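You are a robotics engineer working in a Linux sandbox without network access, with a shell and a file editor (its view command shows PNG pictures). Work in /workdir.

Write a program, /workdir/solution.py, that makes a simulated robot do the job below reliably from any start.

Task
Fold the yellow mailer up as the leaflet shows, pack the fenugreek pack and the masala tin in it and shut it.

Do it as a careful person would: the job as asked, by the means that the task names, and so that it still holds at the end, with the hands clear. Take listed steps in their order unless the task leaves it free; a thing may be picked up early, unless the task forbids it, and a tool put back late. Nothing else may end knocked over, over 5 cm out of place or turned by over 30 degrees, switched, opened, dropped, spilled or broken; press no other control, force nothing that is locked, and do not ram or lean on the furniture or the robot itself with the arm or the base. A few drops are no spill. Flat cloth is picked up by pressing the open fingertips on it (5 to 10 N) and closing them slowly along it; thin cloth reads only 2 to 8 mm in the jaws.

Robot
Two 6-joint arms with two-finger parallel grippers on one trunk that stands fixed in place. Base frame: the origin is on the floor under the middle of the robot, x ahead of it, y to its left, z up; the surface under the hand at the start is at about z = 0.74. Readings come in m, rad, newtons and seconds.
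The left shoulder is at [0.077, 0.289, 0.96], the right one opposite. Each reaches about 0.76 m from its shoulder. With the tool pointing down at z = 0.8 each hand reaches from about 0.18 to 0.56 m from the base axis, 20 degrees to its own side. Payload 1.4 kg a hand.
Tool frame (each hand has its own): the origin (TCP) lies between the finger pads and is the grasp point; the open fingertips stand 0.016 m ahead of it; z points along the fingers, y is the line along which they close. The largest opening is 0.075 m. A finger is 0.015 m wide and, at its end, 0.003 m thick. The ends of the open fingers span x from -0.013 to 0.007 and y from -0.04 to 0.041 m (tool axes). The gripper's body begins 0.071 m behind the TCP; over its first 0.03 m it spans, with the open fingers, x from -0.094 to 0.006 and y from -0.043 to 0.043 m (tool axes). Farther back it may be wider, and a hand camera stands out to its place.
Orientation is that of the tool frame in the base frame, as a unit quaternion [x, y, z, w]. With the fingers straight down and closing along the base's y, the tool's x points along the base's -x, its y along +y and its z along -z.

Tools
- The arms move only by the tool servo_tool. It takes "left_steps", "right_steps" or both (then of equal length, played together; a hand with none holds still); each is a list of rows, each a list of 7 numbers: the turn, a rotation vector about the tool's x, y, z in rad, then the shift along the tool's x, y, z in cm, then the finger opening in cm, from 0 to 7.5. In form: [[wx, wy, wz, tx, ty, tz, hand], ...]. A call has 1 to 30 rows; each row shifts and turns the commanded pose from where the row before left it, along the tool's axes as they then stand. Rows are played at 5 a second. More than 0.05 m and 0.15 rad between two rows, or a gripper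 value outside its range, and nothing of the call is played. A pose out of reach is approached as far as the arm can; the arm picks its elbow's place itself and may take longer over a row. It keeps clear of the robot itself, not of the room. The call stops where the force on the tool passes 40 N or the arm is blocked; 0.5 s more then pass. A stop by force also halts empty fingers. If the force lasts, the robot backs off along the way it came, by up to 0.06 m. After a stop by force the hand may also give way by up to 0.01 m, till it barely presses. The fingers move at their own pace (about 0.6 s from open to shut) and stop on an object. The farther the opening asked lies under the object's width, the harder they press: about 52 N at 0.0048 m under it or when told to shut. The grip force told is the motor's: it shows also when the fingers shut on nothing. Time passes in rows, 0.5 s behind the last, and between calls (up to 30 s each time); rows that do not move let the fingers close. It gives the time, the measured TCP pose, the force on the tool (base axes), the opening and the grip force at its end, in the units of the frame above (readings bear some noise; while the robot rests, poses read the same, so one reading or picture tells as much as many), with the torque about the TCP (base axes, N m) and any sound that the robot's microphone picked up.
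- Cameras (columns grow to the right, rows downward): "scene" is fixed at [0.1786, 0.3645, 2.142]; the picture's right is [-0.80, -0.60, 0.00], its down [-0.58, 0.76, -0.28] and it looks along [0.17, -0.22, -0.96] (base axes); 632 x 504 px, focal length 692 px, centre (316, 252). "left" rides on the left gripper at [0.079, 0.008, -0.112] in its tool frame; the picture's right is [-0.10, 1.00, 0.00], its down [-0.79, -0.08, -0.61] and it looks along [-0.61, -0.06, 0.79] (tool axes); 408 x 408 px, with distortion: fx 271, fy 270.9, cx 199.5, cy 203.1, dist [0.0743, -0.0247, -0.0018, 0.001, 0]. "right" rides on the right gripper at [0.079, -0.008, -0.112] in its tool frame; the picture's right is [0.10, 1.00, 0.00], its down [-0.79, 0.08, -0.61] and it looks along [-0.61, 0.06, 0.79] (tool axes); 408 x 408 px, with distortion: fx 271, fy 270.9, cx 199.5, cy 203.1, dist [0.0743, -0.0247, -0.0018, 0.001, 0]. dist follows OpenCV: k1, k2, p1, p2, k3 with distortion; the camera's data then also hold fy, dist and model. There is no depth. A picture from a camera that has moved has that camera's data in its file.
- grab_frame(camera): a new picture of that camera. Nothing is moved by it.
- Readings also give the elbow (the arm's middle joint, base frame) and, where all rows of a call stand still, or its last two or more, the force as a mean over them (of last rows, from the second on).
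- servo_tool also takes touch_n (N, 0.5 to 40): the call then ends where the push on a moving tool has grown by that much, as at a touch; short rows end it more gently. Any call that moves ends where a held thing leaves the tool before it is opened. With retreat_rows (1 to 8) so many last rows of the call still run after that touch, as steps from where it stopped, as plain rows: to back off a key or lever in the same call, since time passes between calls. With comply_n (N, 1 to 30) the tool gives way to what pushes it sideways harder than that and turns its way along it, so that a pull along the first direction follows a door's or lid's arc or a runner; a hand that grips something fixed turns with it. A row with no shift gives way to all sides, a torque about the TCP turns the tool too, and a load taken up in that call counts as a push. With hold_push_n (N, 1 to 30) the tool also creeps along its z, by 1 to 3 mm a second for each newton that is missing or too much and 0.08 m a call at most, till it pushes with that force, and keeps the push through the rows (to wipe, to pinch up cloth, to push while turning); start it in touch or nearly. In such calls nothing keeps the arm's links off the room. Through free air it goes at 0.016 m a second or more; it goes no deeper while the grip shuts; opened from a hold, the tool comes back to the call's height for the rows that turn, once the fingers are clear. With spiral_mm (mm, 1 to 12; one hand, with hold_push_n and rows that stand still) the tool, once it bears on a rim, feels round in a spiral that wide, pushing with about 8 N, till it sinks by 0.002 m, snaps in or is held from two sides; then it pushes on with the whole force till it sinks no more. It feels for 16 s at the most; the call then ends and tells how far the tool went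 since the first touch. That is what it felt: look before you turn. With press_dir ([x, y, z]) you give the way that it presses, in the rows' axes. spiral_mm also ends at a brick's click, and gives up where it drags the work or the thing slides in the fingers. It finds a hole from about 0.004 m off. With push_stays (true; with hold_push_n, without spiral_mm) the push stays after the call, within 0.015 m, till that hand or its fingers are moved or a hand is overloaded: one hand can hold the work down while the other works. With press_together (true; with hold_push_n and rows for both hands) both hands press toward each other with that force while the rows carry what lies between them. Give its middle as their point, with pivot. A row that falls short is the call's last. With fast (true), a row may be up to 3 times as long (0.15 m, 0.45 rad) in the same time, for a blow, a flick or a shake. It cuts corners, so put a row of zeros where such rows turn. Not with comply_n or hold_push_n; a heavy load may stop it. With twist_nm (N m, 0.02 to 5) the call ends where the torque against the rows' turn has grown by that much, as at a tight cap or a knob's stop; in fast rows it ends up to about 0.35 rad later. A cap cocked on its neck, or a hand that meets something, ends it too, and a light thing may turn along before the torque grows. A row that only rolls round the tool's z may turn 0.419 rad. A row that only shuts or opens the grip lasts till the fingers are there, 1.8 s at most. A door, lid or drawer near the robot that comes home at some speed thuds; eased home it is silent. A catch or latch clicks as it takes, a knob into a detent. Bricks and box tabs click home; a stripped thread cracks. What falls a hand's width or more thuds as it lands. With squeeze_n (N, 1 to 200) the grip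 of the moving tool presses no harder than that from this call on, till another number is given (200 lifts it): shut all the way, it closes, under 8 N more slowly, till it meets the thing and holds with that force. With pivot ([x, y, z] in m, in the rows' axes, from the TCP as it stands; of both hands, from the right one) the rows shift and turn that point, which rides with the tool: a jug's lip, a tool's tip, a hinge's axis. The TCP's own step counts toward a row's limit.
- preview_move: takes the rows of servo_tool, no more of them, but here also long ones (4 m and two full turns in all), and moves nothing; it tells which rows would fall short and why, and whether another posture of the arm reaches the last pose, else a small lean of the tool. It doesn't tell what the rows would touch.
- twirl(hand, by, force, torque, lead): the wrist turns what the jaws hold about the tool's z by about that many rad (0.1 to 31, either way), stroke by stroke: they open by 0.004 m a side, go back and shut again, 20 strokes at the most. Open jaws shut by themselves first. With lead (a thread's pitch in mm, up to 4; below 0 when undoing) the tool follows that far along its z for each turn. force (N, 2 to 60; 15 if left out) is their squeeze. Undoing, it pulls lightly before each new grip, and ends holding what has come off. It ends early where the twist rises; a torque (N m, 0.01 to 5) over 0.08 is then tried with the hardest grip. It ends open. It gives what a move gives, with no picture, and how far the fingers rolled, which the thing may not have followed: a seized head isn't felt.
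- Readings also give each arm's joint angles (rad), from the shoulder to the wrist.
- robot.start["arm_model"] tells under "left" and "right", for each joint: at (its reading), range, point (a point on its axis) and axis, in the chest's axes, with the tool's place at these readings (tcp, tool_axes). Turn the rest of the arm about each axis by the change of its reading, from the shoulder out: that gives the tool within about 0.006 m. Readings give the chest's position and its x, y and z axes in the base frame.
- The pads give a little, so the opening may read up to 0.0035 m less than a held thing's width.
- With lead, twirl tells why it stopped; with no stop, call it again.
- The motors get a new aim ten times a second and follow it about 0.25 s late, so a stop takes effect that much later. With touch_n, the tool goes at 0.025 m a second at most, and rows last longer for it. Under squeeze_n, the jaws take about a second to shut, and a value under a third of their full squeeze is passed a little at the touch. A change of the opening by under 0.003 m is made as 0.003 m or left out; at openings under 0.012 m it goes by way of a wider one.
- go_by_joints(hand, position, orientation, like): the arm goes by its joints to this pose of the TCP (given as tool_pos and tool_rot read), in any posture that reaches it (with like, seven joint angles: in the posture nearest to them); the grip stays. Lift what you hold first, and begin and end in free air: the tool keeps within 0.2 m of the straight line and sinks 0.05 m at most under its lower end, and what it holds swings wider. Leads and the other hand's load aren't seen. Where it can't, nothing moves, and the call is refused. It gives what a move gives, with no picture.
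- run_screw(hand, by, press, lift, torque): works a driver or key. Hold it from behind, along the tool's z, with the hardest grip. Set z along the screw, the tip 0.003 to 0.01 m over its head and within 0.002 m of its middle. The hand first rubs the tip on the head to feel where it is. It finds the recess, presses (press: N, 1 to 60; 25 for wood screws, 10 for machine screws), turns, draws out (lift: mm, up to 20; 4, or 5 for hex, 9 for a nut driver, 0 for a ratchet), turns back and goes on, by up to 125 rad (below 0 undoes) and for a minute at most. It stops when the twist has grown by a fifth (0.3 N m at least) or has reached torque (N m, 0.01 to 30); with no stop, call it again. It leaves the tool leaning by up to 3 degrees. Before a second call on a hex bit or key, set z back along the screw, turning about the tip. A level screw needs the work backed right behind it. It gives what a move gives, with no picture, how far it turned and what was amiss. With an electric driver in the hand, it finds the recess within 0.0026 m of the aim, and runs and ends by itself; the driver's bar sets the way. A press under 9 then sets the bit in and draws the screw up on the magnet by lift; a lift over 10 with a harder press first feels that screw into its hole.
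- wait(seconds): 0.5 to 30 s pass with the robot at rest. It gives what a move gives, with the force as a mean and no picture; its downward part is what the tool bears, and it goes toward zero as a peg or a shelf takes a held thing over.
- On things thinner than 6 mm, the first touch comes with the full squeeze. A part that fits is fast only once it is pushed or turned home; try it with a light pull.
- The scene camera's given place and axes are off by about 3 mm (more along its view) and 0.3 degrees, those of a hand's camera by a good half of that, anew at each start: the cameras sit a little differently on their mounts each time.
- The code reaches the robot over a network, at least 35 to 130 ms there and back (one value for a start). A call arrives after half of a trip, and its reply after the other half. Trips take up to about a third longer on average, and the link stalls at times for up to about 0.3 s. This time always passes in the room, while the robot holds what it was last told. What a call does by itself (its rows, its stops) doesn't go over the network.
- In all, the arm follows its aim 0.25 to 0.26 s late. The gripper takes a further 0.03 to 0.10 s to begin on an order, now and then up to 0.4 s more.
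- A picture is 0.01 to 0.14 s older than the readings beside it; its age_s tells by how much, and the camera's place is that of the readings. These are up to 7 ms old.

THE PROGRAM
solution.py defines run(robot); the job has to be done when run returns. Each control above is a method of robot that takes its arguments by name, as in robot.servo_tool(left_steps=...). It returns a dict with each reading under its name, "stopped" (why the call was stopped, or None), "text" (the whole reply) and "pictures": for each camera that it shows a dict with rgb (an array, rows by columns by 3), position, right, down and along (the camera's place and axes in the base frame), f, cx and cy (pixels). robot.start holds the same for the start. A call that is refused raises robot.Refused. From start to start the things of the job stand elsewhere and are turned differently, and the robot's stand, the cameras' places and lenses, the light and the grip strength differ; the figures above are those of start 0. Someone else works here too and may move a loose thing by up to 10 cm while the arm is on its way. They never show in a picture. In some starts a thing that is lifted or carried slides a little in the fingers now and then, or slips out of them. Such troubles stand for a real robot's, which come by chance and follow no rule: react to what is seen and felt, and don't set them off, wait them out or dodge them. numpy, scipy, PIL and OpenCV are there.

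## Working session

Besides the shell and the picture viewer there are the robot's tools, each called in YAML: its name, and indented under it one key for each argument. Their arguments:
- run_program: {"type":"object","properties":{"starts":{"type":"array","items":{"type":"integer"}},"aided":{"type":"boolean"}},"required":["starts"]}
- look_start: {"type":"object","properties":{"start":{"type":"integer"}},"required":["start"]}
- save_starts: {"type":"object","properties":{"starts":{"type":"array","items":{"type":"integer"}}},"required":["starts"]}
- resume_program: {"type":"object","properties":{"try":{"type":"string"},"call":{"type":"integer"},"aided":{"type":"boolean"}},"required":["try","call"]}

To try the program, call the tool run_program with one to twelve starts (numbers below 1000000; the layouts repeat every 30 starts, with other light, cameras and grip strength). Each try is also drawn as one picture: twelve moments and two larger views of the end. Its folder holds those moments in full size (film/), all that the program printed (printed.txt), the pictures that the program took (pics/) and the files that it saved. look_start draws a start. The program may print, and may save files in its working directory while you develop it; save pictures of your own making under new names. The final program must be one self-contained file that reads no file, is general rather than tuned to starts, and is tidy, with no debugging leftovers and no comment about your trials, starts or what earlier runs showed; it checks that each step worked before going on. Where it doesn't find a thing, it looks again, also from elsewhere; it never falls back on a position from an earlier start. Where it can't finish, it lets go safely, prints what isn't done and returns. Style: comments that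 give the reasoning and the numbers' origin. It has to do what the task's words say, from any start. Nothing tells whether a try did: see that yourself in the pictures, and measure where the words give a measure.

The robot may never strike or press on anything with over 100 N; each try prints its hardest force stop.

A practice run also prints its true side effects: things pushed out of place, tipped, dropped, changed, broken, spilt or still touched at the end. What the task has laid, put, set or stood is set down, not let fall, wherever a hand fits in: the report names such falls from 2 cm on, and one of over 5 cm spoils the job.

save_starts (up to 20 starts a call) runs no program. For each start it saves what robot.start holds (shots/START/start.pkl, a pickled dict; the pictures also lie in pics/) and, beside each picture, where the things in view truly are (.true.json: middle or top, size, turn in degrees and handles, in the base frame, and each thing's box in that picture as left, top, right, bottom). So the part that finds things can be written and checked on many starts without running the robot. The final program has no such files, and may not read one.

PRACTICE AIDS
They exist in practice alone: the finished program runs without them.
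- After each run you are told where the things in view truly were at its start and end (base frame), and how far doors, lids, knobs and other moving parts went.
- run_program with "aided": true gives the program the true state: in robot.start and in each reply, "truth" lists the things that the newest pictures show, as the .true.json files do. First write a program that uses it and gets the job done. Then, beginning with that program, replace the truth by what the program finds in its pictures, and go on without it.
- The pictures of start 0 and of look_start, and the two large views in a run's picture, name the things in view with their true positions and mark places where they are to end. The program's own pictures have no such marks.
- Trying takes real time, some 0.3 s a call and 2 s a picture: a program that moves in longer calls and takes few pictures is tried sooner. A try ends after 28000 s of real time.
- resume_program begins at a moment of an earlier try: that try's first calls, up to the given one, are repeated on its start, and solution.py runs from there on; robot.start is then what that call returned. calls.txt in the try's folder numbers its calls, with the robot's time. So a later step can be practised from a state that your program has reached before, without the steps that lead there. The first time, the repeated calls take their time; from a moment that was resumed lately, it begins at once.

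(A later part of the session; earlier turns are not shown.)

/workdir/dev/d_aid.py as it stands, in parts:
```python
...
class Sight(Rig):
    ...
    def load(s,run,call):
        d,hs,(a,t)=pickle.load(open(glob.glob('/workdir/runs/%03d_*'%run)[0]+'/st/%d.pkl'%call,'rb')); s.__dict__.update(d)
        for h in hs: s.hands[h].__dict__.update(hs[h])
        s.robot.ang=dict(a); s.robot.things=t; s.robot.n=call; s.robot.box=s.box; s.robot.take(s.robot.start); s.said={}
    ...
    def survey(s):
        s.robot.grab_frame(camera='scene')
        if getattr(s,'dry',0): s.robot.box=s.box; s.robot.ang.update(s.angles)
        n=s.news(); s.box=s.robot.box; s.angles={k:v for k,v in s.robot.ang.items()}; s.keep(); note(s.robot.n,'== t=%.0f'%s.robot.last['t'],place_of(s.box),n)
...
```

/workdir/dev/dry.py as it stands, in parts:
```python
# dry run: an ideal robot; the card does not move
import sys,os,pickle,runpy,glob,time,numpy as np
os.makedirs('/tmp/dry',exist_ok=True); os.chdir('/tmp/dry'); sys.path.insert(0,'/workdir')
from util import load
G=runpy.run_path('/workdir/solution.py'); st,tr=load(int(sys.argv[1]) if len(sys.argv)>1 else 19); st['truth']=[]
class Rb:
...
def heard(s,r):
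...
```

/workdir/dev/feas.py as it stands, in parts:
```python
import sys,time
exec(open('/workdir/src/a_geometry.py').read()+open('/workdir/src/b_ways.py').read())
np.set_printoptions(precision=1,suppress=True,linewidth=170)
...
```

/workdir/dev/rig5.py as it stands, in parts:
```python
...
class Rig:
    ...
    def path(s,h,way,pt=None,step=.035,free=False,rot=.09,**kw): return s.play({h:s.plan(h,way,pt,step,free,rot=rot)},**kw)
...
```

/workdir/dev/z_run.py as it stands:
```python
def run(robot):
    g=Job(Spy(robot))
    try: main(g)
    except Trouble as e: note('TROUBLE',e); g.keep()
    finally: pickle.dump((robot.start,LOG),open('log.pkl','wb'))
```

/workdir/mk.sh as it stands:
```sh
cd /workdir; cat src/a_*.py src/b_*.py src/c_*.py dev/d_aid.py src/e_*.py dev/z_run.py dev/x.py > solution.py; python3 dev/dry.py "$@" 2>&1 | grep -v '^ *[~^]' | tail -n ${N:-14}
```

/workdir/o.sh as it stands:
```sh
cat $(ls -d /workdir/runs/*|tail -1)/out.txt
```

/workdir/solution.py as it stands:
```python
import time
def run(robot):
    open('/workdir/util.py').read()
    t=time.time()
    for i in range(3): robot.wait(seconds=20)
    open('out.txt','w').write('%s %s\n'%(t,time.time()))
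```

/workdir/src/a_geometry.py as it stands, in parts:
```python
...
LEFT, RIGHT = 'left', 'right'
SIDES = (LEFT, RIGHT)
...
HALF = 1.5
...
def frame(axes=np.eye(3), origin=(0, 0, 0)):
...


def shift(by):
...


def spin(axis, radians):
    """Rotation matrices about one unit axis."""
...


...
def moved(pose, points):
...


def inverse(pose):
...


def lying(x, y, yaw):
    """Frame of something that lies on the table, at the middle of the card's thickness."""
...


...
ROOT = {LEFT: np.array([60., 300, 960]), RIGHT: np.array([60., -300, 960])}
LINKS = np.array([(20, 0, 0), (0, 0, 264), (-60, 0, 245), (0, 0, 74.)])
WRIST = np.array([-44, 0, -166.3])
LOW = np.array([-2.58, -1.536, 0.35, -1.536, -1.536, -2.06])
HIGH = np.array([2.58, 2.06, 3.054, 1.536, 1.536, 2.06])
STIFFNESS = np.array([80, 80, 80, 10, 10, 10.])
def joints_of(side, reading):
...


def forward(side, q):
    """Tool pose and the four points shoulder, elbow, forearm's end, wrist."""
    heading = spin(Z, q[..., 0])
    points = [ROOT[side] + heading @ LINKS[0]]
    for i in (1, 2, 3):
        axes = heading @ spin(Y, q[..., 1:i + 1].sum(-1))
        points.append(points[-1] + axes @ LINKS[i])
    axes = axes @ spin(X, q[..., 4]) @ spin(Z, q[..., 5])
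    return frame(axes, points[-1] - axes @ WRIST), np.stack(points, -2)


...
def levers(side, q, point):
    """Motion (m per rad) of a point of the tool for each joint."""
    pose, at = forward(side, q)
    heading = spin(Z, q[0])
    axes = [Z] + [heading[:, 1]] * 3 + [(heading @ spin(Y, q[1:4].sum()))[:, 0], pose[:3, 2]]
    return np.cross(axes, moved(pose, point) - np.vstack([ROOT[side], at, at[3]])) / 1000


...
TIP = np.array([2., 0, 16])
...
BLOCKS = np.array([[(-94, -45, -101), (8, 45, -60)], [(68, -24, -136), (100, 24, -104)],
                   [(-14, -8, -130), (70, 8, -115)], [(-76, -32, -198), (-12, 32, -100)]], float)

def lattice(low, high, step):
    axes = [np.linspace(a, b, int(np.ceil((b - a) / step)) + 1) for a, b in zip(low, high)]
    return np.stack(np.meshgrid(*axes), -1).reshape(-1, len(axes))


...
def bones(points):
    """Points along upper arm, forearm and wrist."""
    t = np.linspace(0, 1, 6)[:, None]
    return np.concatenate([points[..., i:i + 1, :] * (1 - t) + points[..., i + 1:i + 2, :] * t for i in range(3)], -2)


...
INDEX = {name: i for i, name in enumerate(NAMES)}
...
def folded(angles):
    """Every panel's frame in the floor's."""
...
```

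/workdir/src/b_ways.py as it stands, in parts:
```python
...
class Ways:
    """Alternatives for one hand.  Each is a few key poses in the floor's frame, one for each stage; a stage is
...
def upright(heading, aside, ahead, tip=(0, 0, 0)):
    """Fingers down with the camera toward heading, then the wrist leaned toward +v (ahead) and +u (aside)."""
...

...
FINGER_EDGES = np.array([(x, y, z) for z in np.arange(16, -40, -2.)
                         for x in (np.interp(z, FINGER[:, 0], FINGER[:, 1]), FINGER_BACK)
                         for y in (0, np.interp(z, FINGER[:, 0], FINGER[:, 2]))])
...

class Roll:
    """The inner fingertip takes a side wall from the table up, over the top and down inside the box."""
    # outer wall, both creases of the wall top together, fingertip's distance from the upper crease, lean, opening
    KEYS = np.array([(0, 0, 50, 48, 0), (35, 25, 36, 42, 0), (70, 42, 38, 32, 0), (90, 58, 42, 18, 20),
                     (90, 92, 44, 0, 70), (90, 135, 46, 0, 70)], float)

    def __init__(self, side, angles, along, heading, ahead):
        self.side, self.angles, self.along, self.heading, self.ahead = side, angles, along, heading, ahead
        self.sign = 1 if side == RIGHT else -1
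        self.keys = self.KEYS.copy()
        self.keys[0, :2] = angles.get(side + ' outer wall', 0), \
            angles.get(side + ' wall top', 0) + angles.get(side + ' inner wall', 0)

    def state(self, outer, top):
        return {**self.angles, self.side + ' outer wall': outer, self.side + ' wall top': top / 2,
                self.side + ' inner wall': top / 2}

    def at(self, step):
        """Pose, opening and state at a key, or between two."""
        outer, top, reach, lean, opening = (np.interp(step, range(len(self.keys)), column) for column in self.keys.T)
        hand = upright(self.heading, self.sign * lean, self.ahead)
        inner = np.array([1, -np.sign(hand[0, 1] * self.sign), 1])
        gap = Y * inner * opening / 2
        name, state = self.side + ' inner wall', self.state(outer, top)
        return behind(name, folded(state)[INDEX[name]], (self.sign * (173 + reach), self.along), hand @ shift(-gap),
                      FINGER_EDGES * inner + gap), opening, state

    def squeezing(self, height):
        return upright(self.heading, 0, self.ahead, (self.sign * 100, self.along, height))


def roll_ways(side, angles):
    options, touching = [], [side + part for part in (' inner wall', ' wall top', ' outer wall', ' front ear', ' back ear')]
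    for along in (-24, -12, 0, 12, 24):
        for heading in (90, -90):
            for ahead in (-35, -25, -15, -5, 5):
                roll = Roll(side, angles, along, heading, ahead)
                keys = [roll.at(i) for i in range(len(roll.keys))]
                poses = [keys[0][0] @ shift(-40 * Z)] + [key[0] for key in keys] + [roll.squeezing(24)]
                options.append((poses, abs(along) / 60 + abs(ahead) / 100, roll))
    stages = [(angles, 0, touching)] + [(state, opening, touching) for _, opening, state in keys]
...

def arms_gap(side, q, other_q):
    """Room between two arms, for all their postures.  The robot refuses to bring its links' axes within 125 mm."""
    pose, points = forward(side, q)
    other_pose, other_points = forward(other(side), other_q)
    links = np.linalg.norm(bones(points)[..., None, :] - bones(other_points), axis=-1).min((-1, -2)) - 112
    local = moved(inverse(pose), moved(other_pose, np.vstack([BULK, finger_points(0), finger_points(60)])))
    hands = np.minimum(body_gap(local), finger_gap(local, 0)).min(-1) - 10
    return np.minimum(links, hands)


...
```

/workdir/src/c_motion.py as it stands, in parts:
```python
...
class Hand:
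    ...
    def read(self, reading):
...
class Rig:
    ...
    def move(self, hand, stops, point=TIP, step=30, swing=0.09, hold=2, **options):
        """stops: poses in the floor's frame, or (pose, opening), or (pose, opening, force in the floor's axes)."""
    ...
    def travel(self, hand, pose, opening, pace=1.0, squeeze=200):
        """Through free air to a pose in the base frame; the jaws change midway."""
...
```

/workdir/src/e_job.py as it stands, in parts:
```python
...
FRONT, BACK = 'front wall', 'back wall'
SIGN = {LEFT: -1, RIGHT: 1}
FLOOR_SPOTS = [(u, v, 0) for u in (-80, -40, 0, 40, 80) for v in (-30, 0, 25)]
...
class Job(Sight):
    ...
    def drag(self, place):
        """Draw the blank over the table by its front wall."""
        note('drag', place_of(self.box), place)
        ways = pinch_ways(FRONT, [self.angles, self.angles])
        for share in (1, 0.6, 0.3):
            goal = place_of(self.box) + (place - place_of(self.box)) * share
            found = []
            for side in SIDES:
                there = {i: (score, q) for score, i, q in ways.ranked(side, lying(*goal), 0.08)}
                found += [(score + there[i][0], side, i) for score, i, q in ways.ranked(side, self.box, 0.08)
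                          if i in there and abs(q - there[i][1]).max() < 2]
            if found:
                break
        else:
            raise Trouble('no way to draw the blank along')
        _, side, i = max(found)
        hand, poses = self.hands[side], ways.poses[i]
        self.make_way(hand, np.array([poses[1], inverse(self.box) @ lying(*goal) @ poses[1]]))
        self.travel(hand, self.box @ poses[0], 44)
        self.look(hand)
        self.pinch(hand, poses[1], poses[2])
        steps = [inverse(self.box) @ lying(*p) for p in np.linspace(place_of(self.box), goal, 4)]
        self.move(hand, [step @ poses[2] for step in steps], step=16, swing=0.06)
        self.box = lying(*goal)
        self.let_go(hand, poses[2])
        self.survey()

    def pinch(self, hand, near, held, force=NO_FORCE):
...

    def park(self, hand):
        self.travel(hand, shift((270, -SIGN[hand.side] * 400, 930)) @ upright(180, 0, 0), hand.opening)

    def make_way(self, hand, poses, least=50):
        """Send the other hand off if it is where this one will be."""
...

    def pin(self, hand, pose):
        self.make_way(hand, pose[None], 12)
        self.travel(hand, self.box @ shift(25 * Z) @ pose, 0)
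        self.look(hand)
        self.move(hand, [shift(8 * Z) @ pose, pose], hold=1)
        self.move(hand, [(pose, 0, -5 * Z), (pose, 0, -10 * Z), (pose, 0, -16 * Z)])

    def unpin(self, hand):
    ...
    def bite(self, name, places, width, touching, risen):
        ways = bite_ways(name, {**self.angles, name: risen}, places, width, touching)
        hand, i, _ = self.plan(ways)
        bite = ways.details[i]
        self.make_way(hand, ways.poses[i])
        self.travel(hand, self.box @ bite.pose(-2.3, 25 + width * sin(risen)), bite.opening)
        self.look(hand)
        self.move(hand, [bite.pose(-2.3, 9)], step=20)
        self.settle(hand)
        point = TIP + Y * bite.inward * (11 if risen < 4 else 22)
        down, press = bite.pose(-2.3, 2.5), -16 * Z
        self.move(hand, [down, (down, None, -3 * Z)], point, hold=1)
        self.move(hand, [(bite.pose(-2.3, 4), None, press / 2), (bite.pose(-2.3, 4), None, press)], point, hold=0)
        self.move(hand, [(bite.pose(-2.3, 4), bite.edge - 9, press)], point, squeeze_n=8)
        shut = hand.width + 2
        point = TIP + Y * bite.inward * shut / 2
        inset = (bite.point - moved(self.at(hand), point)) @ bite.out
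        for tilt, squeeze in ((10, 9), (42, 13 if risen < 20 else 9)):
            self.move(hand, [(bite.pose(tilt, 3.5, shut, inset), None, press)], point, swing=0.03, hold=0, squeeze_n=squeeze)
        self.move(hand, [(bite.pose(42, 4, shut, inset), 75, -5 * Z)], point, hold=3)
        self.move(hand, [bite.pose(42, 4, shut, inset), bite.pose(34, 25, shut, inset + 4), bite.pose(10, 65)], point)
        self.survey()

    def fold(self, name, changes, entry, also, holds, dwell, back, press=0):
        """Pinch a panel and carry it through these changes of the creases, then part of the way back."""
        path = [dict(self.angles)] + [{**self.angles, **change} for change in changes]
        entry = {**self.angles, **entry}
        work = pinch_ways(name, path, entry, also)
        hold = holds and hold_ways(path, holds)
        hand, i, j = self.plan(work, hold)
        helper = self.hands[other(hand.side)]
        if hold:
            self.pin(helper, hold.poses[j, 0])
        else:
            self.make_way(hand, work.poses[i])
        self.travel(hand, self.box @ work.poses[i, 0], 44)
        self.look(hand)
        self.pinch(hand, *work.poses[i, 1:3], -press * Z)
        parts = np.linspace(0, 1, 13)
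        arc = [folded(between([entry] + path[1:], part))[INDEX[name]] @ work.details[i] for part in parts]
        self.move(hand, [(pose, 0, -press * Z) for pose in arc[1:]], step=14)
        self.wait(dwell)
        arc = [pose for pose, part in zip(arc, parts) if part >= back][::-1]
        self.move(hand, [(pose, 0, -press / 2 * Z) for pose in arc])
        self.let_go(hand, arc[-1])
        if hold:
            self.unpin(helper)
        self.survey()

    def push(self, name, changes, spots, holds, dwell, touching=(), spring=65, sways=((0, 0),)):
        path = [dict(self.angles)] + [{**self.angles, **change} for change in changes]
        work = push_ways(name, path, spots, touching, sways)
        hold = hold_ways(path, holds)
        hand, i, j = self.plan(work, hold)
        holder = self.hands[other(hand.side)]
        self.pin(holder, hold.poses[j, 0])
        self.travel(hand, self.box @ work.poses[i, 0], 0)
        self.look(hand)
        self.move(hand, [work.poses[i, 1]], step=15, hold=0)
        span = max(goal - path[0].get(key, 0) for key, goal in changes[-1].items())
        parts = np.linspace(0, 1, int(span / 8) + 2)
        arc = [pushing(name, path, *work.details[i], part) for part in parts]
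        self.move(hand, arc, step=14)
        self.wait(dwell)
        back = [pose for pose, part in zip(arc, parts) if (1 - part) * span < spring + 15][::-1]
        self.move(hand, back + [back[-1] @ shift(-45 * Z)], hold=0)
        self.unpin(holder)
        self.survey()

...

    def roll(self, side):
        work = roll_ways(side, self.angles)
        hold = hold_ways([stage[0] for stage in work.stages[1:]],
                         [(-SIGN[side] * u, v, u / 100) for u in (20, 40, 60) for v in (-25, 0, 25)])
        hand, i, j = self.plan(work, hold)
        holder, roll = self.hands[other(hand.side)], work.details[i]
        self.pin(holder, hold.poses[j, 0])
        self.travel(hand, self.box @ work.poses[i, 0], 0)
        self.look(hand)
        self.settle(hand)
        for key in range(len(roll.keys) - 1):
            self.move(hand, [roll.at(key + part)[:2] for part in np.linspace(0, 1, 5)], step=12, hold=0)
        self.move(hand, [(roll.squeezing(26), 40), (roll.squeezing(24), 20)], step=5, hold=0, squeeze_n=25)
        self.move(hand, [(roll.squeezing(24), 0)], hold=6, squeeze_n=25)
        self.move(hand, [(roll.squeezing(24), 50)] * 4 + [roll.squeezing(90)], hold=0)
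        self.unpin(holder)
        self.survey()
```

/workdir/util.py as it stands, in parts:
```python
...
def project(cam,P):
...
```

```bash
cd /workdir; python3 - <<'E'
p='src/b_ways.py'; s=open(p).read()
s=s.replace("""        self.keys = self.KEYS.copy()
        self.keys[0, :2] = angles.get(side + ' outer wall', 0), \\
            angles.get(side + ' wall top', 0) + angles.get(side + ' inner wall', 0)
""","""        now = [angles.get(side + ' outer wall', 0), angles.get(side + ' wall top', 0) + angles.get(side + ' inner wall', 0)]
        behind = np.searchsorted(self.KEYS[1:-1, :2].sum(1), sum(now) + 25)
        self.keys = self.KEYS[behind:].copy()
        self.keys[0, :2] = now
""")
open(p,'w').write(s)
p='src/e_job.py'; s=open(p).read()
s=s.replace("""    def roll(self, side):""","""    def nudge(self, wall, to=100):
        if wall == FRONT:
            self.push(FRONT, [{FRONT: to}], [((u, -116),) for u in (-70, -35, 35, 70)], FLOOR_SPOTS, 2, (), 40)
        else:
            self.push('flap', [{BACK: to, 'lid': self.angles.get('lid', 0) + 6}],
                      [((u, 285),) for u in (-50, -25, 0, 25, 50)], FLOOR_SPOTS, 2, ('lid',), 40)

    def roll(self, side):""")
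open(p,'w').write(s)
E
cat > dev/x.py <<'E'
def expect(g,**k):
    if getattr(g,'dry',0): g.angles.update({a.replace('_',' '):v for a,v in k.items()}); g.robot.ang.update(g.angles)
def main(g):
    g.load(58,346); g.loud=False; g.fine=0
    g.nudge(BACK); expect(g,back_wall=82)
    g.nudge(FRONT); expect(g,front_wall=86)
    g.loud=True; g.fine=3; g.snap='w'
    g.roll(RIGHT)
E
N=30 sh mk.sh
```

```text
drag [ 398.   76. -101.] [ 380.  120. -100.]
350 l -0 -68 40 F -0 -0 -2 w44 FW=80 LFE=81 RFE=86 RIW=86 RWT=4 ROW=73 LIW=27 BW=71 LBE=85 LLW=6 RBE=86 L=10
plan 0.50 right room 15 [-80 -30 2 h180 l-0,-10] [50 124 215 h0 l45,5]
TROUBLE no way to get at it 36 s sim, 14 s cpu
```

```bash
cd /workdir; python3 - <<'E'
p='src/e_job.py'; s=open(p).read()
a=s.index("    def nudge("); b=s.index("    def roll(")
s=s[:a]+"""    def nudge(self, wall, to=100):
        if wall == FRONT:
            self.fold(FRONT, [{FRONT: to}], {}, (), None, 2, 0.4, 3)
        else:
            self.fold('flap', [{BACK: to, 'lid': self.angles.get('lid', 0) + 4}], {}, (), None, 2, 0.4, 3)

"""+s[b:]
open(p,'w').write(s)
E
N=30 sh mk.sh
```

```text
plan 2.00 right room 20 [65 106 209 h-15 l60,4]
349 r 65 106 209 F 0 0 -1 w44 FW=80 LFE=81 RFE=86 RIW=86 RWT=4 ROW=73 LIW=27 BW=71 LBE=85 LLW=6 RBE=86 L=10
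plan 2.00 left room 16 [-46 -68 40 h180 l-0,-10]
358 l -46 -68 40 F -0 -0 -2 w44 BW=82
plan 0.54 right room 14 [-20 -25 1 h-87 l-15,-10] [112 -12 83 h-90 l-0,-25]
367 l -20 -25 2 F -0 -0 -2 w3 FW=86
dry ok 61 s sim, 3 s cpu
```

resume_program:
  try: "058_start19"
  call: 346
  aided: true

```text
start 19: the program ran to its end; ended at 977 s after 20 calls; force stops 0; side effects: none; picture: runs/060_start19/film.png
truly, at the start (base frame, m): yellow mailer middle [0.354, 0.083, 0.741], turned -92.0 degrees; fenugreek pack middle [0.507, -0.314, 0.758], turned -88.0 degrees; yellow mailer inside top [0.358, 0.083, 0.743], turned -92.0 degrees; masala tin middle [0.413, -0.318, 0.758], turned -88.0 degrees; yellow mailer front wall middle [0.261, 0.086, 0.741], turned to 0.0 degrees (shut 90.0, open 0.0); yellow mailer right front ear middle [0.258, -0.042, 0.741], turned to -0.0 degrees (shut 90.0, open 0.0); yellow mailer right outer wall middle [0.35, -0.052, 0.741], turned to 0.0 degrees (shut 90.0, open 0.0); yellow mailer left front ear middle [0.266, 0.213, 0.741], turned to -0.0 degrees (shut 90.0, open 0.0); yellow mailer right inner wall middle [0.348, -0.121, 0.741], turned to 0.0 degrees (shut 90.0, open 0.0); yellow mailer right wall top middle [0.349, -0.087, 0.741], turned to 0.0 degrees (shut 90.0, open 0.0); yellow mailer left outer wall middle [0.358, 0.218, 0.741], turned to 0.0 degrees (shut 90.0, open 0.0); yellow mailer back wall middle [0.447, 0.08, 0.741], turned to -0.0 degrees (shut 90.0, open 0.0); bamboo board middle [0.46, -0.316, 0.744], turned -88.0 degrees; yellow mailer right back ear middle [0.442, -0.047, 0.741], turned to 0.0 degrees (shut 90.0, open 0.0); yellow mailer left wall top middle [0.359, 0.253, 0.741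], turned to 0.0 degrees (shut 90.0, open 0.0); yellow mailer left back ear middle [0.45, 0.208, 0.741], turned to 0.0 degrees (shut 90.0, open 0.0)
truly, at the end (base frame, m): yellow mailer middle [0.42, 0.067, 0.741], turned -106.0 degrees; fenugreek pack middle [0.507, -0.314, 0.758], turned -88.0 degrees; yellow mailer inside top [0.424, 0.066, 0.743], turned -106.0 degrees; masala tin middle [0.413, -0.318, 0.758], turned -88.0 degrees; yellow mailer front wall middle [0.357, 0.085, 0.772], turned to 81.7 degrees (shut 90.0, open 0.0); yellow mailer left front ear middle [0.412, 0.178, 0.775], turned to 80.3 degrees (shut 90.0, open 0.0); yellow mailer left back ear middle [0.49, 0.153, 0.778], turned to 85.0 degrees (shut 90.0, open 0.0); yellow mailer back wall middle [0.487, 0.047, 0.772], turned to 75.3 degrees (shut 90.0, open 0.0); yellow mailer left outer wall middle [0.458, 0.196, 0.742], turned to 0.6 degrees (shut 90.0, open 0.0); yellow mailer lid middle [0.5, 0.044, 0.862], turned to 9.8 degrees (shut 90.0, open 0.0); yellow mailer right front ear middle [0.354, -0.023, 0.775], turned to 79.7 degrees (shut 90.0, open 0.0); yellow mailer left lid wing middle [0.529, 0.155, 0.863], turned to 6.3 degrees (shut 90.0, open 0.0); yellow mailer left wall top middle [0.467, 0.23, 0.742], turned to 0.2 degrees (shut 90.0, open 0.0); yellow mailer right back ear middle [0.433, -0.043, 0.778], turned to 85.6 degrees (shut 90.0, open 0.0); yellow mailer right outer wall middle [0.386, -0.053, 0.765], turned to 49.0 degrees (shut 90.0, open 0.0); yellow mailer left inner wall middle [0.476, 0.26, 0.757], turned to 26.7 degrees (shut 90.0, open 0.0)
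truly, parts that move: yellow mailer front wall turns from 90 (shut) to 0 (open) degrees: 0 at the start, 0 to 146.4 on the way, 81.7 at the end; yellow mailer right front ear turns from 90 (shut) to 0 (open) degrees: -0 at the start, -23.6 to 134.6 on the way, 79.7 at the end; yellow mailer right outer wall turns from 90 (shut) to 0 (open) degrees: 0 at the start, 0 to 94.3 on the way, 49 at the end; yellow mailer left front ear turns from 90 (shut) to 0 (open) degrees: -0 at the start, -23.6 to 136.5 on the way, 80.3 at the end; yellow mailer right inner wall turns from 90 (shut) to 0 (open) degrees: 0 at the start, 0 to 114.2 on the way, 64.8 at the end; yellow mailer right wall top turns from 90 (shut) to 0 (open) degrees: 0 at the start, -1.7 to 12.9 on the way, 1.4 at the end; yellow mailer left outer wall turns from 90 (shut) to 0 (open) degrees: 0 at the start, 0 to 1.3 on the way, 0.6 at the end; yellow mailer back wall turns from 90 (shut) to 0 (open) degrees: -0 at the start, -0 to 83.8 on the way, 75.3 at the end
```

```bash
cd /workdir; sh o.sh
```

```text
plan 2.00 right room 20 [65 106 209 h-15 l60,4]
348 look r [-1.6  0.8  0.6 -1.1 -1.4 -2.2] sd5.8 29/88
349 r 63 106 212 F 1 1 1 w44 FW=80 LFE=81 RFE=80 RIW=65 RWT=4 ROW=52 LIW=27 BW=71 LBE=85 LLW=6 RBE=86 L=10
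351 !! ['the left forearm leant on something, up to 10 N']
351 r 82 34 211 F -4 11 2 w5 B(-0 26 -21) tilt2 FW=65 RWT=1 BW=83 L=15 TF=15
352 !! ['the left forearm leant on something, up to 9 N']
353 !! ['the left forearm leant on something, up to 9 N']
353 r 67 74 218 F 2 -2 0 w2 B(3 28 -4) tilt1 FW=67 L=13 TF=1
354 r 104 63 242 F -1 3 1 w40 B(3 26 -5) FW=71 L=11
355 == t=948 [ 423.   68. -106.] B(3 26 -5)
plan 2.00 left room 20 [-46 -75 39 h-0 l-0,-19]
358 look l [-1.1  0.7  0.9  1.5  4.3  2. ] sd1.8 118/139
361 l -43 -41 45 F -0 -4 6 w3 B(5 17 -1) tilt1 FW=92 RFE=88 ROW=49 BW=81
363 l -45 -67 41 F -1 2 2 w3 B(-2 -2 0) FW=82 RFE=80
365 == t=972 [ 422.   70. -106.] B(-2 -2 0)
plan 0.77 right room 16 [-20 -25 1 h-87 l-15,-10] [134 -12 91 h-104 l29,-25]
366 !! ['the left forearm leant on something, up to 21 N', 'stopped in row 17 (left hand): the arm was blocked (forearm on something outside); the commanded pose is now the measured one']
TROUBLE the left arm was stopped: stopped in row 17 (left hand): the arm was blocked (forearm on something outside); the commanded pose is now the measured one
```

```bash
cd /workdir; ls runs/060_start19 runs/060_start19/film; tail -5 runs/060_start19/calls.txt | cut -c1-400; python3 - <<'E'
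import cv2,glob,numpy as np
f=sorted(glob.glob('/workdir/runs/060_start19/film/*'))
ims=[cv2.imread(x) for x in f]; print([i.shape for i in ims if i is not None])
sel=[ims[i] for i in (3,4,10,11)]
cv2.imwrite('/workdir/v/a.png',np.hstack([cv2.resize(i[int(i.shape[0]*.2):,int(i.shape[1]*.25):int(i.shape[1]*.85)],(380,403)) for i in sel]))
E
```

```text
runs/060_start19:
calls.txt
film
film.png
log.pkl
out.txt
pics
printed.txt
solution.py
st

runs/060_start19/film:
00_545s.png
01_580s.png
02_613s.png
03_690s.png
04_728s.png
05_766s.png
06_810s.png
07_861s.png
08_908s.png
09_949s.png
10_972s.png
11_977s.png
362 967.8 s wait
363 970.4 s servo_tool
364 972.2 s servo_tool
365 972.3 s grab_frame
366 977.4 s servo_tool
[(400, 640, 3), (400, 640, 3), (400, 640, 3), (400, 640, 3), (400, 640, 3), (400, 640, 3), (400, 640, 3), (400, 640, 3), (400, 640, 3), (400, 640, 3), (400, 640, 3), (400, 640, 3)]
```

View /workdir/v/a.png

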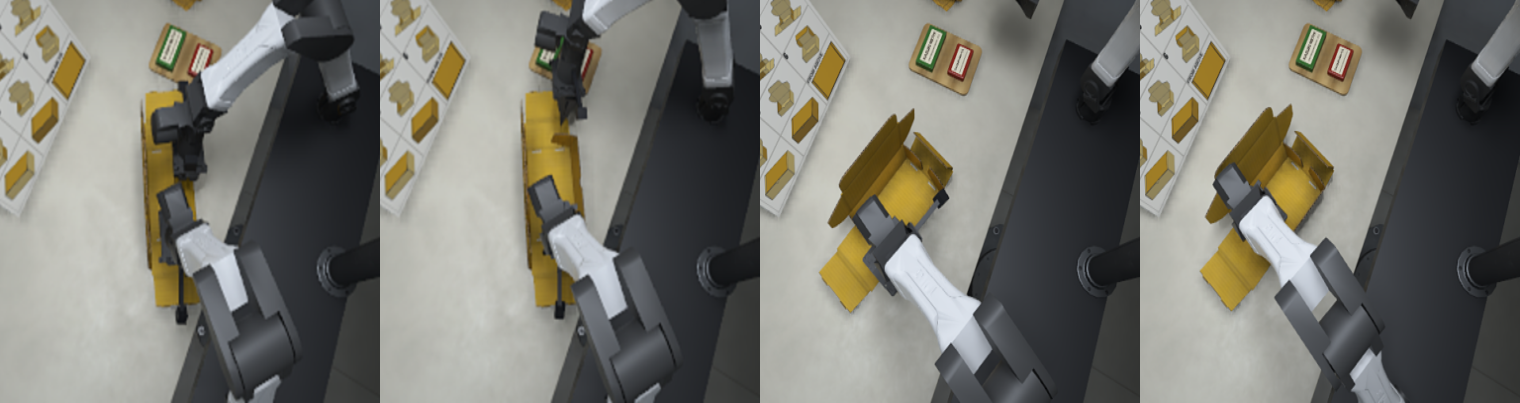

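```bash
cd /workdir; cat > dev/ov.py <<'E'
import sys,pickle,glob
exec(open('/workdir/src/a_geometry.py').read()); sys.path.insert(0,'/workdir')
from util import project
ims=[]
for run,call,side in eval(sys.argv[1]):
    LOG=pickle.load(open(glob.glob('/workdir/runs/%03d_*'%run)[0]+'/log.pkl','rb'))[1]
    n,c,rd,r,*_=[l for l in LOG if l[0]==call][0]; cam=r['pictures']['scene']; q=joints_of(side,rd); P,pt=forward(side,q)
    A=spin(Z,q[0])@spin(Y,q[1:4].sum()); k=3.2; c0=project(cam,pt[3]/1000)
    im=cv2.warpAffine(cam['rgb'][...,::-1],np.array([[k,0,240-k*c0[0]],[0,k,240-k*c0[1]]]),(480,480),flags=cv2.INTER_CUBIC); im=(255*(im/255.)**.6).astype(np.uint8)
    px=lambda p:tuple(((project(cam,p/1000)-c0)*k+240).round().astype(int).tolist())
    for a,b in zip(pt,pt[1:]): cv2.line(im,px(a),px(b),(0,0,255),1)
    for p in pt: cv2.circle(im,px(p),3,(0,0,255),-1)
    for d in range(-120,121,20): cv2.circle(im,px(pt[3]+A[:,0]*d),2,(0,255,0) if d<0 else (255,0,0),-1)
    for lo,hi in (BOXES if 'BOXES' in globals() else eval(sys.argv[2]) if len(sys.argv)>2 else []):
        V=np.array([px(pt[3]+A@v) for v in lattice(lo,hi,999)]); cv2.polylines(im,[cv2.convexHull(V)],True,(0,255,255),1)
    for lo,hi in BLOCKS:
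        V=np.array([px(moved(P,v)) for v in lattice(lo,hi,999)]); cv2.polylines(im,[cv2.convexHull(V)],True,(255,255,0),1)
    print(np.degrees(q).round(),'dip',np.degrees(q[1:4].sum()).round()); ims.append(im)
cv2.imwrite('/workdir/v/a.png',np.hstack(ims))
E
python3 dev/ov.py "[(60,365,'left'),(58,242,'left'),(58,308,'right')]"
```

```text
[-22.  17. 119.  36.   0. -93.] dip 172.0
[ -4.  19. 101.  55.  48. -57.] dip 175.0
[ 45.  63.  57.  65.  -3. -36.] dip 185.0
```

View /workdir/v/a.png

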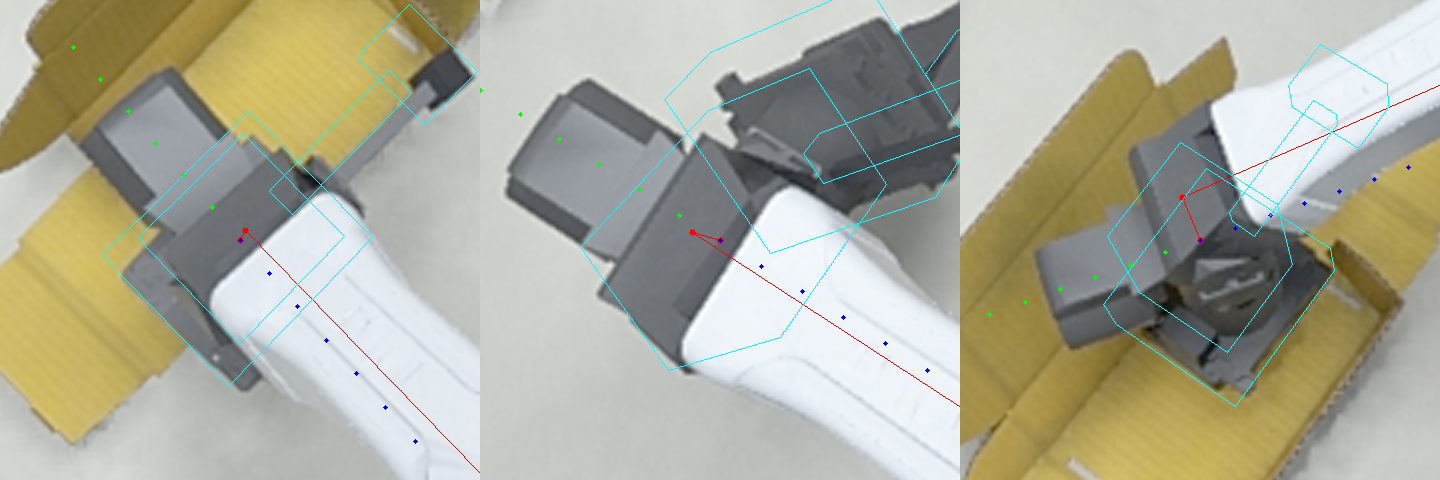

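```bash
cd /workdir; python3 - <<'E'
p='src/a_geometry.py'; s=open(p).read()
s=s.replace('''    """Tool pose and the four points shoulder, elbow, forearm's end, wrist."""''','''    """Tool pose and the five points shoulder, elbow, forearm's end, wrist, wrist motor."""''')
s=s.replace('''    axes = axes @ spin(X, q[..., 4]) @ spin(Z, q[..., 5])
    return frame(axes, points[-1] - axes @ WRIST), np.stack(points, -2)''','''    points.append(points[-1] + axes @ MOTOR)
    axes = axes @ spin(X, q[..., 4]) @ spin(Z, q[..., 5])
    return frame(axes, points[3] - axes @ WRIST), np.stack(points, -2)''')
s=s.replace("WRIST = np.array([-44, 0, -166.3])\n","WRIST = np.array([-44, 0, -166.3])\nMOTOR = np.array([-66., 0, 0])\n")
s=s.replace("np.vstack([ROOT[side], at, at[3]])","np.vstack([ROOT[side], at[:4], at[3]])")
s=s.replace('''    """Points along upper arm, forearm and wrist."""
    t = np.linspace(0, 1, 6)[:, None]
    return np.concatenate([points[..., i:i + 1, :] * (1 - t) + points[..., i + 1:i + 2, :] * t for i in range(3)], -2)''','''    """Points along upper arm (6), forearm (6), wrist (3) and wrist motor (3)."""
    return BONES @ points''')
s=s.replace("def lattice(","""BONES = np.array([np.interp(np.r_[0:1:6j, 1.2:2:6j, 2.33:4:6j], range(5), one) for one in np.eye(5)]).T


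def lattice(""",1).replace("float)\n\n\nBONES","float)\nBONES")
open(p,'w').write(s)
p='src/b_ways.py'; s=open(p).read()
s=s.replace("""    links = np.linalg.norm(bones(points)[..., None, :] - bones(other_points), axis=-1).min((-1, -2)) - 112
""","""    girth = np.repeat((56, 38), (15, 3))
    links = (np.linalg.norm(bones(points)[..., None, :] - bones(other_points), axis=-1) - girth[:, None] - girth).min((-1, -2))
""")
open(p,'w').write(s)
p='src/e_job.py'; s=open(p).read()
a=s.index("    def park("); b=s.index("    def pin(")
s=s[:a]+'''    def park(self):
        """Both hands off to their sides, where they hide nothing; the one that lies on top goes first."""
        for hand in sorted(self.hands.values(), key=lambda hand: -hand.pose()[2, 3]):
            pose = shift((270, -SIGN[hand.side] * 400, 930)) @ upright(180, 0, 0)
            if np.linalg.norm(hand.pose()[:3, 3] - pose[:3, 3]) > 40:
                self.travel(hand, pose, hand.opening)

    def review(self):
        self.park()
        self.survey()

'''+s[b:]
import re
s=s.replace("        self.make_way(hand, np.array([poses[1], inverse(self.box) @ lying(*goal) @ poses[1]]))\n","")
s=s.replace("        self.make_way(hand, pose[None], 12)\n","").replace("        self.make_way(hand, ways.poses[i])\n","").replace("        else:\n            self.make_way(hand, work.poses[i])\n","")
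s=s.replace("        self.survey()\n","        self.review()\n").replace("        self.park()\n        self.review()\n","        self.park()\n        self.survey()\n")
open(p,'w').write(s)
E
sed -i 's/    g.nudge(BACK); expect/    g.review(); g.nudge(BACK); expect/' dev/x.py; grep -n "BONES" src/a_geometry.py; N=30 sh mk.sh
```

```text
147:BONES = np.array([np.interp(np.r_[0:1:6j, 1.2:2:6j, 2.33:4:6j], range(5), one) for one in np.eye(5)]).T
181:    return BONES @ points
plan 2.00 right room 20 [65 106 209 h-15 l60,4]
plan 1.89 right room 20 [-36 -69 41 h3 l15,-9]
362 r -36 -69 41 F 0 0 -1 w44 BW=82
drag [ 398.   76. -101.] [380.  80. -80.]
372 r 31 -64 41 F 0 0 -1 w44 FW=86
plan -0.44 right room 11 [-20 0 2 h-83 l-14,-25] [113 0 83 h-90 l-0,-35]
dry ok 98 s sim, 8 s cpu
```

resume_program:
  try: "058_start19"
  call: 346
  aided: true

```text
start 19: the program ran to its end; ended at 1021 s after 52 calls; force stops 0; side effects: none; picture: runs/061_start19/film.png
truly, at the start (base frame, m): yellow mailer middle [0.354, 0.083, 0.741], turned -92.0 degrees; fenugreek pack middle [0.507, -0.314, 0.758], turned -88.0 degrees; yellow mailer inside top [0.358, 0.083, 0.743], turned -92.0 degrees; masala tin middle [0.413, -0.318, 0.758], turned -88.0 degrees; yellow mailer front wall middle [0.261, 0.086, 0.741], turned to 0.0 degrees (shut 90.0, open 0.0); yellow mailer right front ear middle [0.258, -0.042, 0.741], turned to -0.0 degrees (shut 90.0, open 0.0); yellow mailer right outer wall middle [0.35, -0.052, 0.741], turned to 0.0 degrees (shut 90.0, open 0.0); yellow mailer left front ear middle [0.266, 0.213, 0.741], turned to -0.0 degrees (shut 90.0, open 0.0); yellow mailer right inner wall middle [0.348, -0.121, 0.741], turned to 0.0 degrees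 (shut 90.0, open 0.0); yellow mailer right wall top middle [0.349, -0.087, 0.741], turned to 0.0 degrees (shut 90.0, open 0.0); yellow mailer left outer wall middle [0.358, 0.218, 0.741], turned to 0.0 degrees (shut 90.0, open 0.0); yellow mailer back wall middle [0.447, 0.08, 0.741], turned to -0.0 degrees (shut 90.0, open 0.0); bamboo board middle [0.46, -0.316, 0.744], turned -88.0 degrees; yellow mailer right back ear middle [0.442, -0.047, 0.741], turned to 0.0 degrees (shut 90.0, open 0.0); yellow mailer left wall top middle [0.359, 0.253, 0.741], turned to 0.0 degrees (shut 90.0, open 0.0); yellow mailer left back ear middle [0.45, 0.208, 0.741], turned to 0.0 degrees (shut 90.0, open 0.0)
truly, at the end (base frame, m): yellow mailer middle [0.385, 0.077, 0.741], turned -102.0 degrees; fenugreek pack middle [0.507, -0.314, 0.758], turned -88.0 degrees; yellow mailer inside top [0.389, 0.077, 0.743], turned -102.0 degrees; masala tin middle [0.413, -0.318, 0.758], turned -88.0 degrees; yellow mailer left inner wall middle [0.426, 0.274, 0.756], turned to 26.7 degrees (shut 90.0, open 0.0); bamboo board middle [0.46, -0.316, 0.744], turned -88.0 degrees; yellow mailer left front ear middle [0.37, 0.187, 0.774], turned to 80.4 degrees (shut 90.0, open 0.0); yellow mailer left wall top middle [0.419, 0.244, 0.742], turned to 0.2 degrees (shut 90.0, open 0.0); yellow mailer left outer wall middle [0.412, 0.21, 0.741], turned to 0.0 degrees (shut 90.0, open 0.0); yellow mailer left lid wing middle [0.483, 0.175, 0.864], turned to 6.3 degrees (shut 90.0, open 0.0); yellow mailer left back ear middle [0.446, 0.169, 0.777], turned to 85.1 degrees (shut 90.0, open 0.0); yellow mailer front wall middle [0.322, 0.09, 0.773], turned to 85.4 degrees (shut 90.0, open 0.0);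 yellow mailer right wall top middle [0.352, -0.081, 0.773], turned to 3.3 degrees (shut 90.0, open 0.0); yellow mailer right inner wall middle [0.355, -0.068, 0.8], turned to 91.5 degrees (shut 90.0, open 0.0); yellow t-shirt middle [0.583, -0.541, 0.772], its own corners (two of the hem, then the upper outer ends) [[0.504, -0.545, 0.741], [0.576, -0.537, 0.741], [0.632, -0.639, 0.741], [0.528, -0.464, 0.741]], the middle of its top edge [0.667, -0.564, 0.745], 21% lying open; yellow mailer tuck flap middle [0.467, 0.06, 0.95], turned to 1.1 degrees (shut 90.0, open 0.0)
truly, parts that move: yellow mailer front wall turns from 90 (shut) to 0 (open) degrees: 0 at the start, 0 to 92.2 on the way, 85.4 at the end; yellow mailer right front ear turns from 90 (shut) to 0 (open) degrees: -0 at the start, -0 to 88.4 on the way, 79.5 at the end; yellow mailer right outer wall turns from 90 (shut) to 0 (open) degrees: 0 at the start, 0 to 77.9 on the way, 27.6 at the end; yellow mailer left front ear turns from 90 (shut) to 0 (open) degrees: -0 at the start, -0 to 80.6 on the way, 80.4 at the end; yellow mailer right inner wall turns from 90 (shut) to 0 (open) degrees: 0 at the start, 0 to 154.8 on the way, 91.5 at the end; yellow mailer right wall top turns from 90 (shut) to 0 (open) degrees: 0 at the start, 0 to 15 on the way, 3.3 at the end; yellow mailer left outer wall turns from 90 (shut) to 0 (open) degrees: 0 at the start, 0 to 0.1 on the way, 0 at the end; yellow mailer back wall turns from 90 (shut) to 0 (open) degrees: -0 at the start, -0 to 85.9 on the way, 76.9 at the end
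```

```bash
cd /workdir; sh o.sh
```

```text
349 == t=935 [401.  75. -99.] B(0 3 2) FW=80 LFE=80 RFE=80 RIW=65 ROW=52 LIW=27 BW=71 LBE=85 LLW=6 RBE=86 L=10
plan 2.00 right room 20 [65 106 209 h-15 l60,4]
351 look r [-1.1 -0.2  1.5  8.9  0.7 -3.2] sd3.6 78/95
354 r 68 -7 199 F -2 3 4 w2 B(1 -29 -0) BW=86 RLW=-12 L=22 TF=6
356 r 67 55 206 F 1 -3 0 w2 B(-1 -23 -1) BW=78 RLW=-1 L=12 TF=3
357 r 102 63 242 F -2 2 1 w40 B(-1 -23 -1) TF=1
359 == t=958 [ 379.   80. -100.] B(-1 -23 -1)
plan 2.00 right room 20 [62 -68 40 h-0 l-0,-10]
361 look r [-0.2  0.2 -0.6 -4.6 -4.7  1.3] sd2.7 70/102
364 r 58 -50 45 F 5 -4 4 w3 B(-2 11 -1) tilt3 FW=92 RFE=88 ROW=49
366 r 60 -60 40 F -5 2 1 w2 B(2 6 -2) FW=87 RFE=84
369 == t=982 [ 385.   77. -102.] B(2 6 -2)
plan 0.12 right room 13 [-20 0 2 h-83 l-14,-25] [134 0 91 h-104 l29,-25]
371 look l [-0.3 -0.3 -0.3  1.8 -1.6  1.7] sd0.7 75/99
372 l -22 -4 3 F 0 -3 7 w0 
373 l -23 -7 0 F -0 -2 23 w0 
375 look r [ 0.5 -0.3 -1.  -2.   1.3  5. ] sd2.8 57/115
377 r 105 3 98 F 4 -2 -0 w10 RFE=86 RIW=72 RWT=2 ROW=66
379 r 73 3 93 F 4 -1 1 w20 RFE=88 RIW=78 ROW=78
381 r 76 2 84 F 4 -2 1 w45 RFE=86 RIW=97 RWT=5 ROW=66
383 r 83 3 74 F 3 -2 2 w70 RFE=83 RIW=108 ROW=47
385 r 100 4 62 F 2 -0 7 w70 RFE=80 RIW=113 RWT=7 ROW=30 BW=80 RBE=69
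387 r 109 3 37 F 1 0 2 w70 RIW=133 ROW=8 RBE=74
389 r 110 3 26 F 1 -0 3 w49 RIW=155 RWT=9 ROW=10 RBE=81
390 r 108 2 24 F 2 -0 6 w2 FW=85 RFE=84 RWT=15 ROW=16 RBE=84
391 r 100 4 25 F -0 0 3 w50 RFE=80 RWT=12 ROW=4
393 r 99 5 90 F 0 -0 -2 w50 RIW=96 RWT=3 ROW=28
395 l -21 -4 21 F 0 -0 -2 w0 RIW=92
398 == t=1021 [ 385.   77. -102.] BW=77 L=10
```

```bash
cd /workdir; python3 - <<'E'
p='src/b_ways.py'; s=open(p).read()
a=s.index("class Roll:"); b=s.index("def arms_gap(")
s=s[:a]+'''class Roll:
    """The inner fingertip takes a side wall from the table up, over the top and down inside the box.  On the way
    the jaws open, so that the outer fingertip backs the outer wall, and at the end they squeeze the double wall."""
    # outer wall; both creases of the wall top together; the inner and the outer fingertip's distance along their
    # panels; how far the jaws have opened towards the outer wall
    KEYS = np.array([(0, 0, 50, 50, 0), (30, 55, 40, 50, 0), (60, 60, 38, 50, 0.3), (88, 64, 38, 50, 1),
                     (88, 92, 40, 44, 1), (88, 122, 42, 36, 1), (88, 152, 42, 27, 1), (90, 180, 42, 21, 1)], float)

    def __init__(self, side, angles, along, heading, ahead):
        self.side, self.angles, self.along, self.heading, self.ahead = side, angles, along, heading, ahead
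        self.sign = 1 if side == RIGHT else -1
        outer, top = angles.get(side + ' outer wall', 0), sum(angles.get(side + part, 0) for part in (' wall top', ' inner wall'))
        self.keys = self.KEYS[np.searchsorted(self.KEYS[1:3, 0], outer + 12):].copy()
        # The inner wall has to stay bent beyond its rest, or the fingertip has no hold on it.
        self.keys[:, 1] = np.maximum(self.keys[:, 1], top + 20)
        self.keys[0, [0, 1, 4]] = outer, top, 0

    def at(self, step):
        """Pose, opening and state at a key, or between two."""
        outer, top, reach, low, share = (np.interp(step, range(len(self.keys)), column) for column in self.keys.T)
        # The narrow wall top follows late: the inner wall's crease has been broken before and is the softer one.
        late = np.interp(top, (0, 62, 140, 180), (0, 11, 14, 90))
        wall, name = self.side + ' outer wall', self.side + ' inner wall'
        state = {**self.angles, wall: outer, self.side + ' wall top': late, name: top - late}
        panels, spot = folded(state), (self.sign * (173 + reach), self.along)
        span = moved(panels[INDEX[wall]], (self.sign * (103.2 + low), self.along, -HALF)) \\
            - moved(panels[INDEX[name]], (*spot, -HALF))
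        hand = upright(self.heading, self.sign * min(48, np.degrees(np.arctan2(-span[2], self.sign * span[0])) % 360 
                                                     if span[2] < 0 else 0), self.ahead)
        opening = share * min(72, np.linalg.norm(span))
        inner = np.array([1, -np.sign(hand[0, 1] * self.sign), 1])
        gap = Y * inner * opening / 2
        return behind(name, panels[INDEX[name]], spot, hand @ shift(-gap), FINGER_EDGES * inner + gap), opening, state


def roll_ways(side, angles):
    options, touching = [], [side + part for part in (' inner wall', ' wall top', ' outer wall', ' front ear', ' back ear')]
    for along in (-24, -12, 0, 12, 24):
        for heading in (90, -90):
            for ahead in (-35, -25, -15, -5, 5):
                roll = Roll(side, angles, along, heading, ahead)
                keys = [roll.at(i) for i in range(len(roll.keys))]
                options.append(([keys[0][0] @ shift(-40 * Z)] + [key[0] for key in keys], abs(along) / 60 + abs(ahead) / 100, roll))
    return Ways(options, [(angles, 0, touching)] + [(state, opening, touching) for _, opening, state in keys])


'''+s[b:]
s=s.replace("""        hand = upright(self.heading, self.sign * min(48, np.degrees(np.arctan2(-span[2], self.sign * span[0])) % 360 
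                                                     if span[2] < 0 else 0), self.ahead)
""","""        lean = min(48, np.degrees(np.arctan2(-span[2], self.sign * span[0]))) if share else 48
        hand = upright(self.heading, self.sign * lean, self.ahead)
""")
open(p,'w').write(s)
p='src/e_job.py'; s=open(p).read()
a=s.index("        for key in range(len(roll.keys) - 1):"); b=s.index("        self.unpin(holder)",a)
s=s[:a]+'''        last = len(roll.keys) - 1
        self.move(hand, [roll.at(step)[:2] for step in np.arange(0, last - 1, 0.2)], step=12, hold=0, squeeze_n=200)
        self.move(hand, [roll.at(step)[:2] for step in np.linspace(last - 1, last, 7)], hold=0, squeeze_n=30)
        end = roll.at(last)[0]
        self.move(hand, [(end, 0)], hold=8, squeeze_n=30)
        self.move(hand, [(end, 30)] * 4 + [end @ shift(-70 * Z)], hold=0)
'''+s[b:]
s=s.replace("self.fold('flap', [{BACK: to, 'lid': self.angles.get('lid', 0) + 4}], {}, (), None, 2, 0.4, 3)","self.fold('left back ear', [{BACK: to}], {}, (), None, 2, 0.4, 3)")
open(p,'w').write(s)
E
cat > dev/t.py <<'E'
exec(open('/workdir/dev/feas.py').read().split("if __name__")[0])
A={'front wall':85,'back wall':80,'lid':10,'right inner wall':27,'left inner wall':27,**{f'{s} {w} ear':84 for s in SIDES for w in('front','back')}}
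for B in (A,{**A,'right outer wall':52,'right inner wall':65}):
    r=Roll(RIGHT,B,0,90,-15)
    for st in np.arange(0,len(r.keys)-.9,.5):
        P,w,S=r.at(st); print(st,moved(P,TIP).round(),'w %.0f lean %.0f'%(w,np.degrees(np.arcsin(-P[0,2]))),[moved(P,TIP+Y*k*w/2)[[0,2]].round() for k in(1,-1)],round(S['right outer wall']))
E
python3 dev/t.py; N=30 sh mk.sh
```

```text
0.0 [222.   0.  15.] w 0 lean 46 [array([222.,  15.]), array([222.,  15.])] 0
0.5 [199.   0.  54.] w 0 lean 46 [array([199.,  54.]), array([199.,  54.])] 15
1.0 [171.   0.  75.] w 0 lean 46 [array([171.,  75.]), array([171.,  75.])] 30
1.5 [150.   0.  86.] w 8 lean 46 [array([152.,  83.]), array([147.,  89.])] 45
2.0 [126.  -0.  90.] w 16 lean 46 [array([131.,  84.]), array([121.,  95.])] 60
2.5 [107.  -0.  83.] w 34 lean 46 [array([119.,  70.]), array([96., 96.])] 74
3.0 [89. -0. 70.] w 52 lean 46 [array([107.,  51.]), array([72., 90.])] 88
3.5 [87. -0. 65.] w 52 lean 39 [array([107.,  48.]), array([67., 81.])] 88
4.0 [85. -0. 58.] w 50 lean 32 [array([106.,  45.]), array([64., 72.])] 88
4.5 [85. -0. 51.] w 47 lean 25 [array([106.,  41.]), array([64., 61.])] 88
5.0 [86. -0. 44.] w 41 lean 19 [array([106.,  37.]), array([67., 51.])] 88
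5.5 [89. -0. 37.] w 34 lean 16 [array([105.,  32.]), array([73., 41.])] 88
6.0 [92. -0. 30.] w 27 lean 12 [array([105.,  27.]), array([79., 33.])] 88
6.5 [95. -0. 25.] w 19 lean 6 [array([105.,  24.]), array([86., 26.])] 89
7.0 [99.  0. 21.] w 10 lean 1 [array([104.,  21.]), array([95., 21.])] 90
0.0 [131.   0.  91.] w 0 lean 46 [array([131.,  91.]), array([131.,  91.])] 52
0.5 [104.  -0.  80.] w 25 lean 46 [array([113.,  71.]), array([96., 90.])] 70
1.0 [87. -0. 64.] w 47 lean 32 [array([107.,  51.]), array([67., 77.])] 88
1.5 [86. -0. 61.] w 49 lean 32 [array([106.,  48.]), array([65., 74.])] 88
2.0 [85. -0. 58.] w 50 lean 32 [array([106.,  45.]), array([64., 72.])] 88
2.5 [85. -0. 51.] w 47 lean 25 [array([106.,  41.]), array([64., 61.])] 88
3.0 [86. -0. 44.] w 41 lean 19 [array([106.,  37.]), array([67., 51.])] 88
3.5 [89. -0. 37.] w 34 lean 16 [array([105.,  32.]), array([73., 41.])] 88
4.0 [92. -0. 30.] w 27 lean 12 [array([105.,  27.]), array([79., 33.])] 88
4.5 [95. -0. 25.] w 19 lean 6 [array([105.,  24.]), array([86., 26.])] 89
5.0 [99.  0. 21.] w 10 lean 1 [array([104.,  21.]), array([95., 21.])] 90
TROUBLE the card leaves no room for the hand 7 s sim, 0 s cpu
```

```bash
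cd /workdir; cat > dev/x.py <<'E'
def expect(g,**k):
    if getattr(g,'dry',0): g.angles.update({a.replace('_',' '):v for a,v in k.items()}); g.robot.ang.update(g.angles)
def main(g):
    g.load(58,346); g.loud=False; g.fine=0
    g.review(); expect(g,right_outer_wall=52,right_inner_wall=65)
    g.loud=True; g.fine=3; g.snap='w'
    g.roll(RIGHT)
E
N=30 sh mk.sh
```

```text
plan 0.83 right room 18 [-20 -25 1 h-87 l-15,-10] [128 -12 90 h-101 l46,-15]
352 l -20 -25 2 F -0 -0 -2 w3 RIW=65 ROW=52
dry ok 38 s sim, 2 s cpu
```

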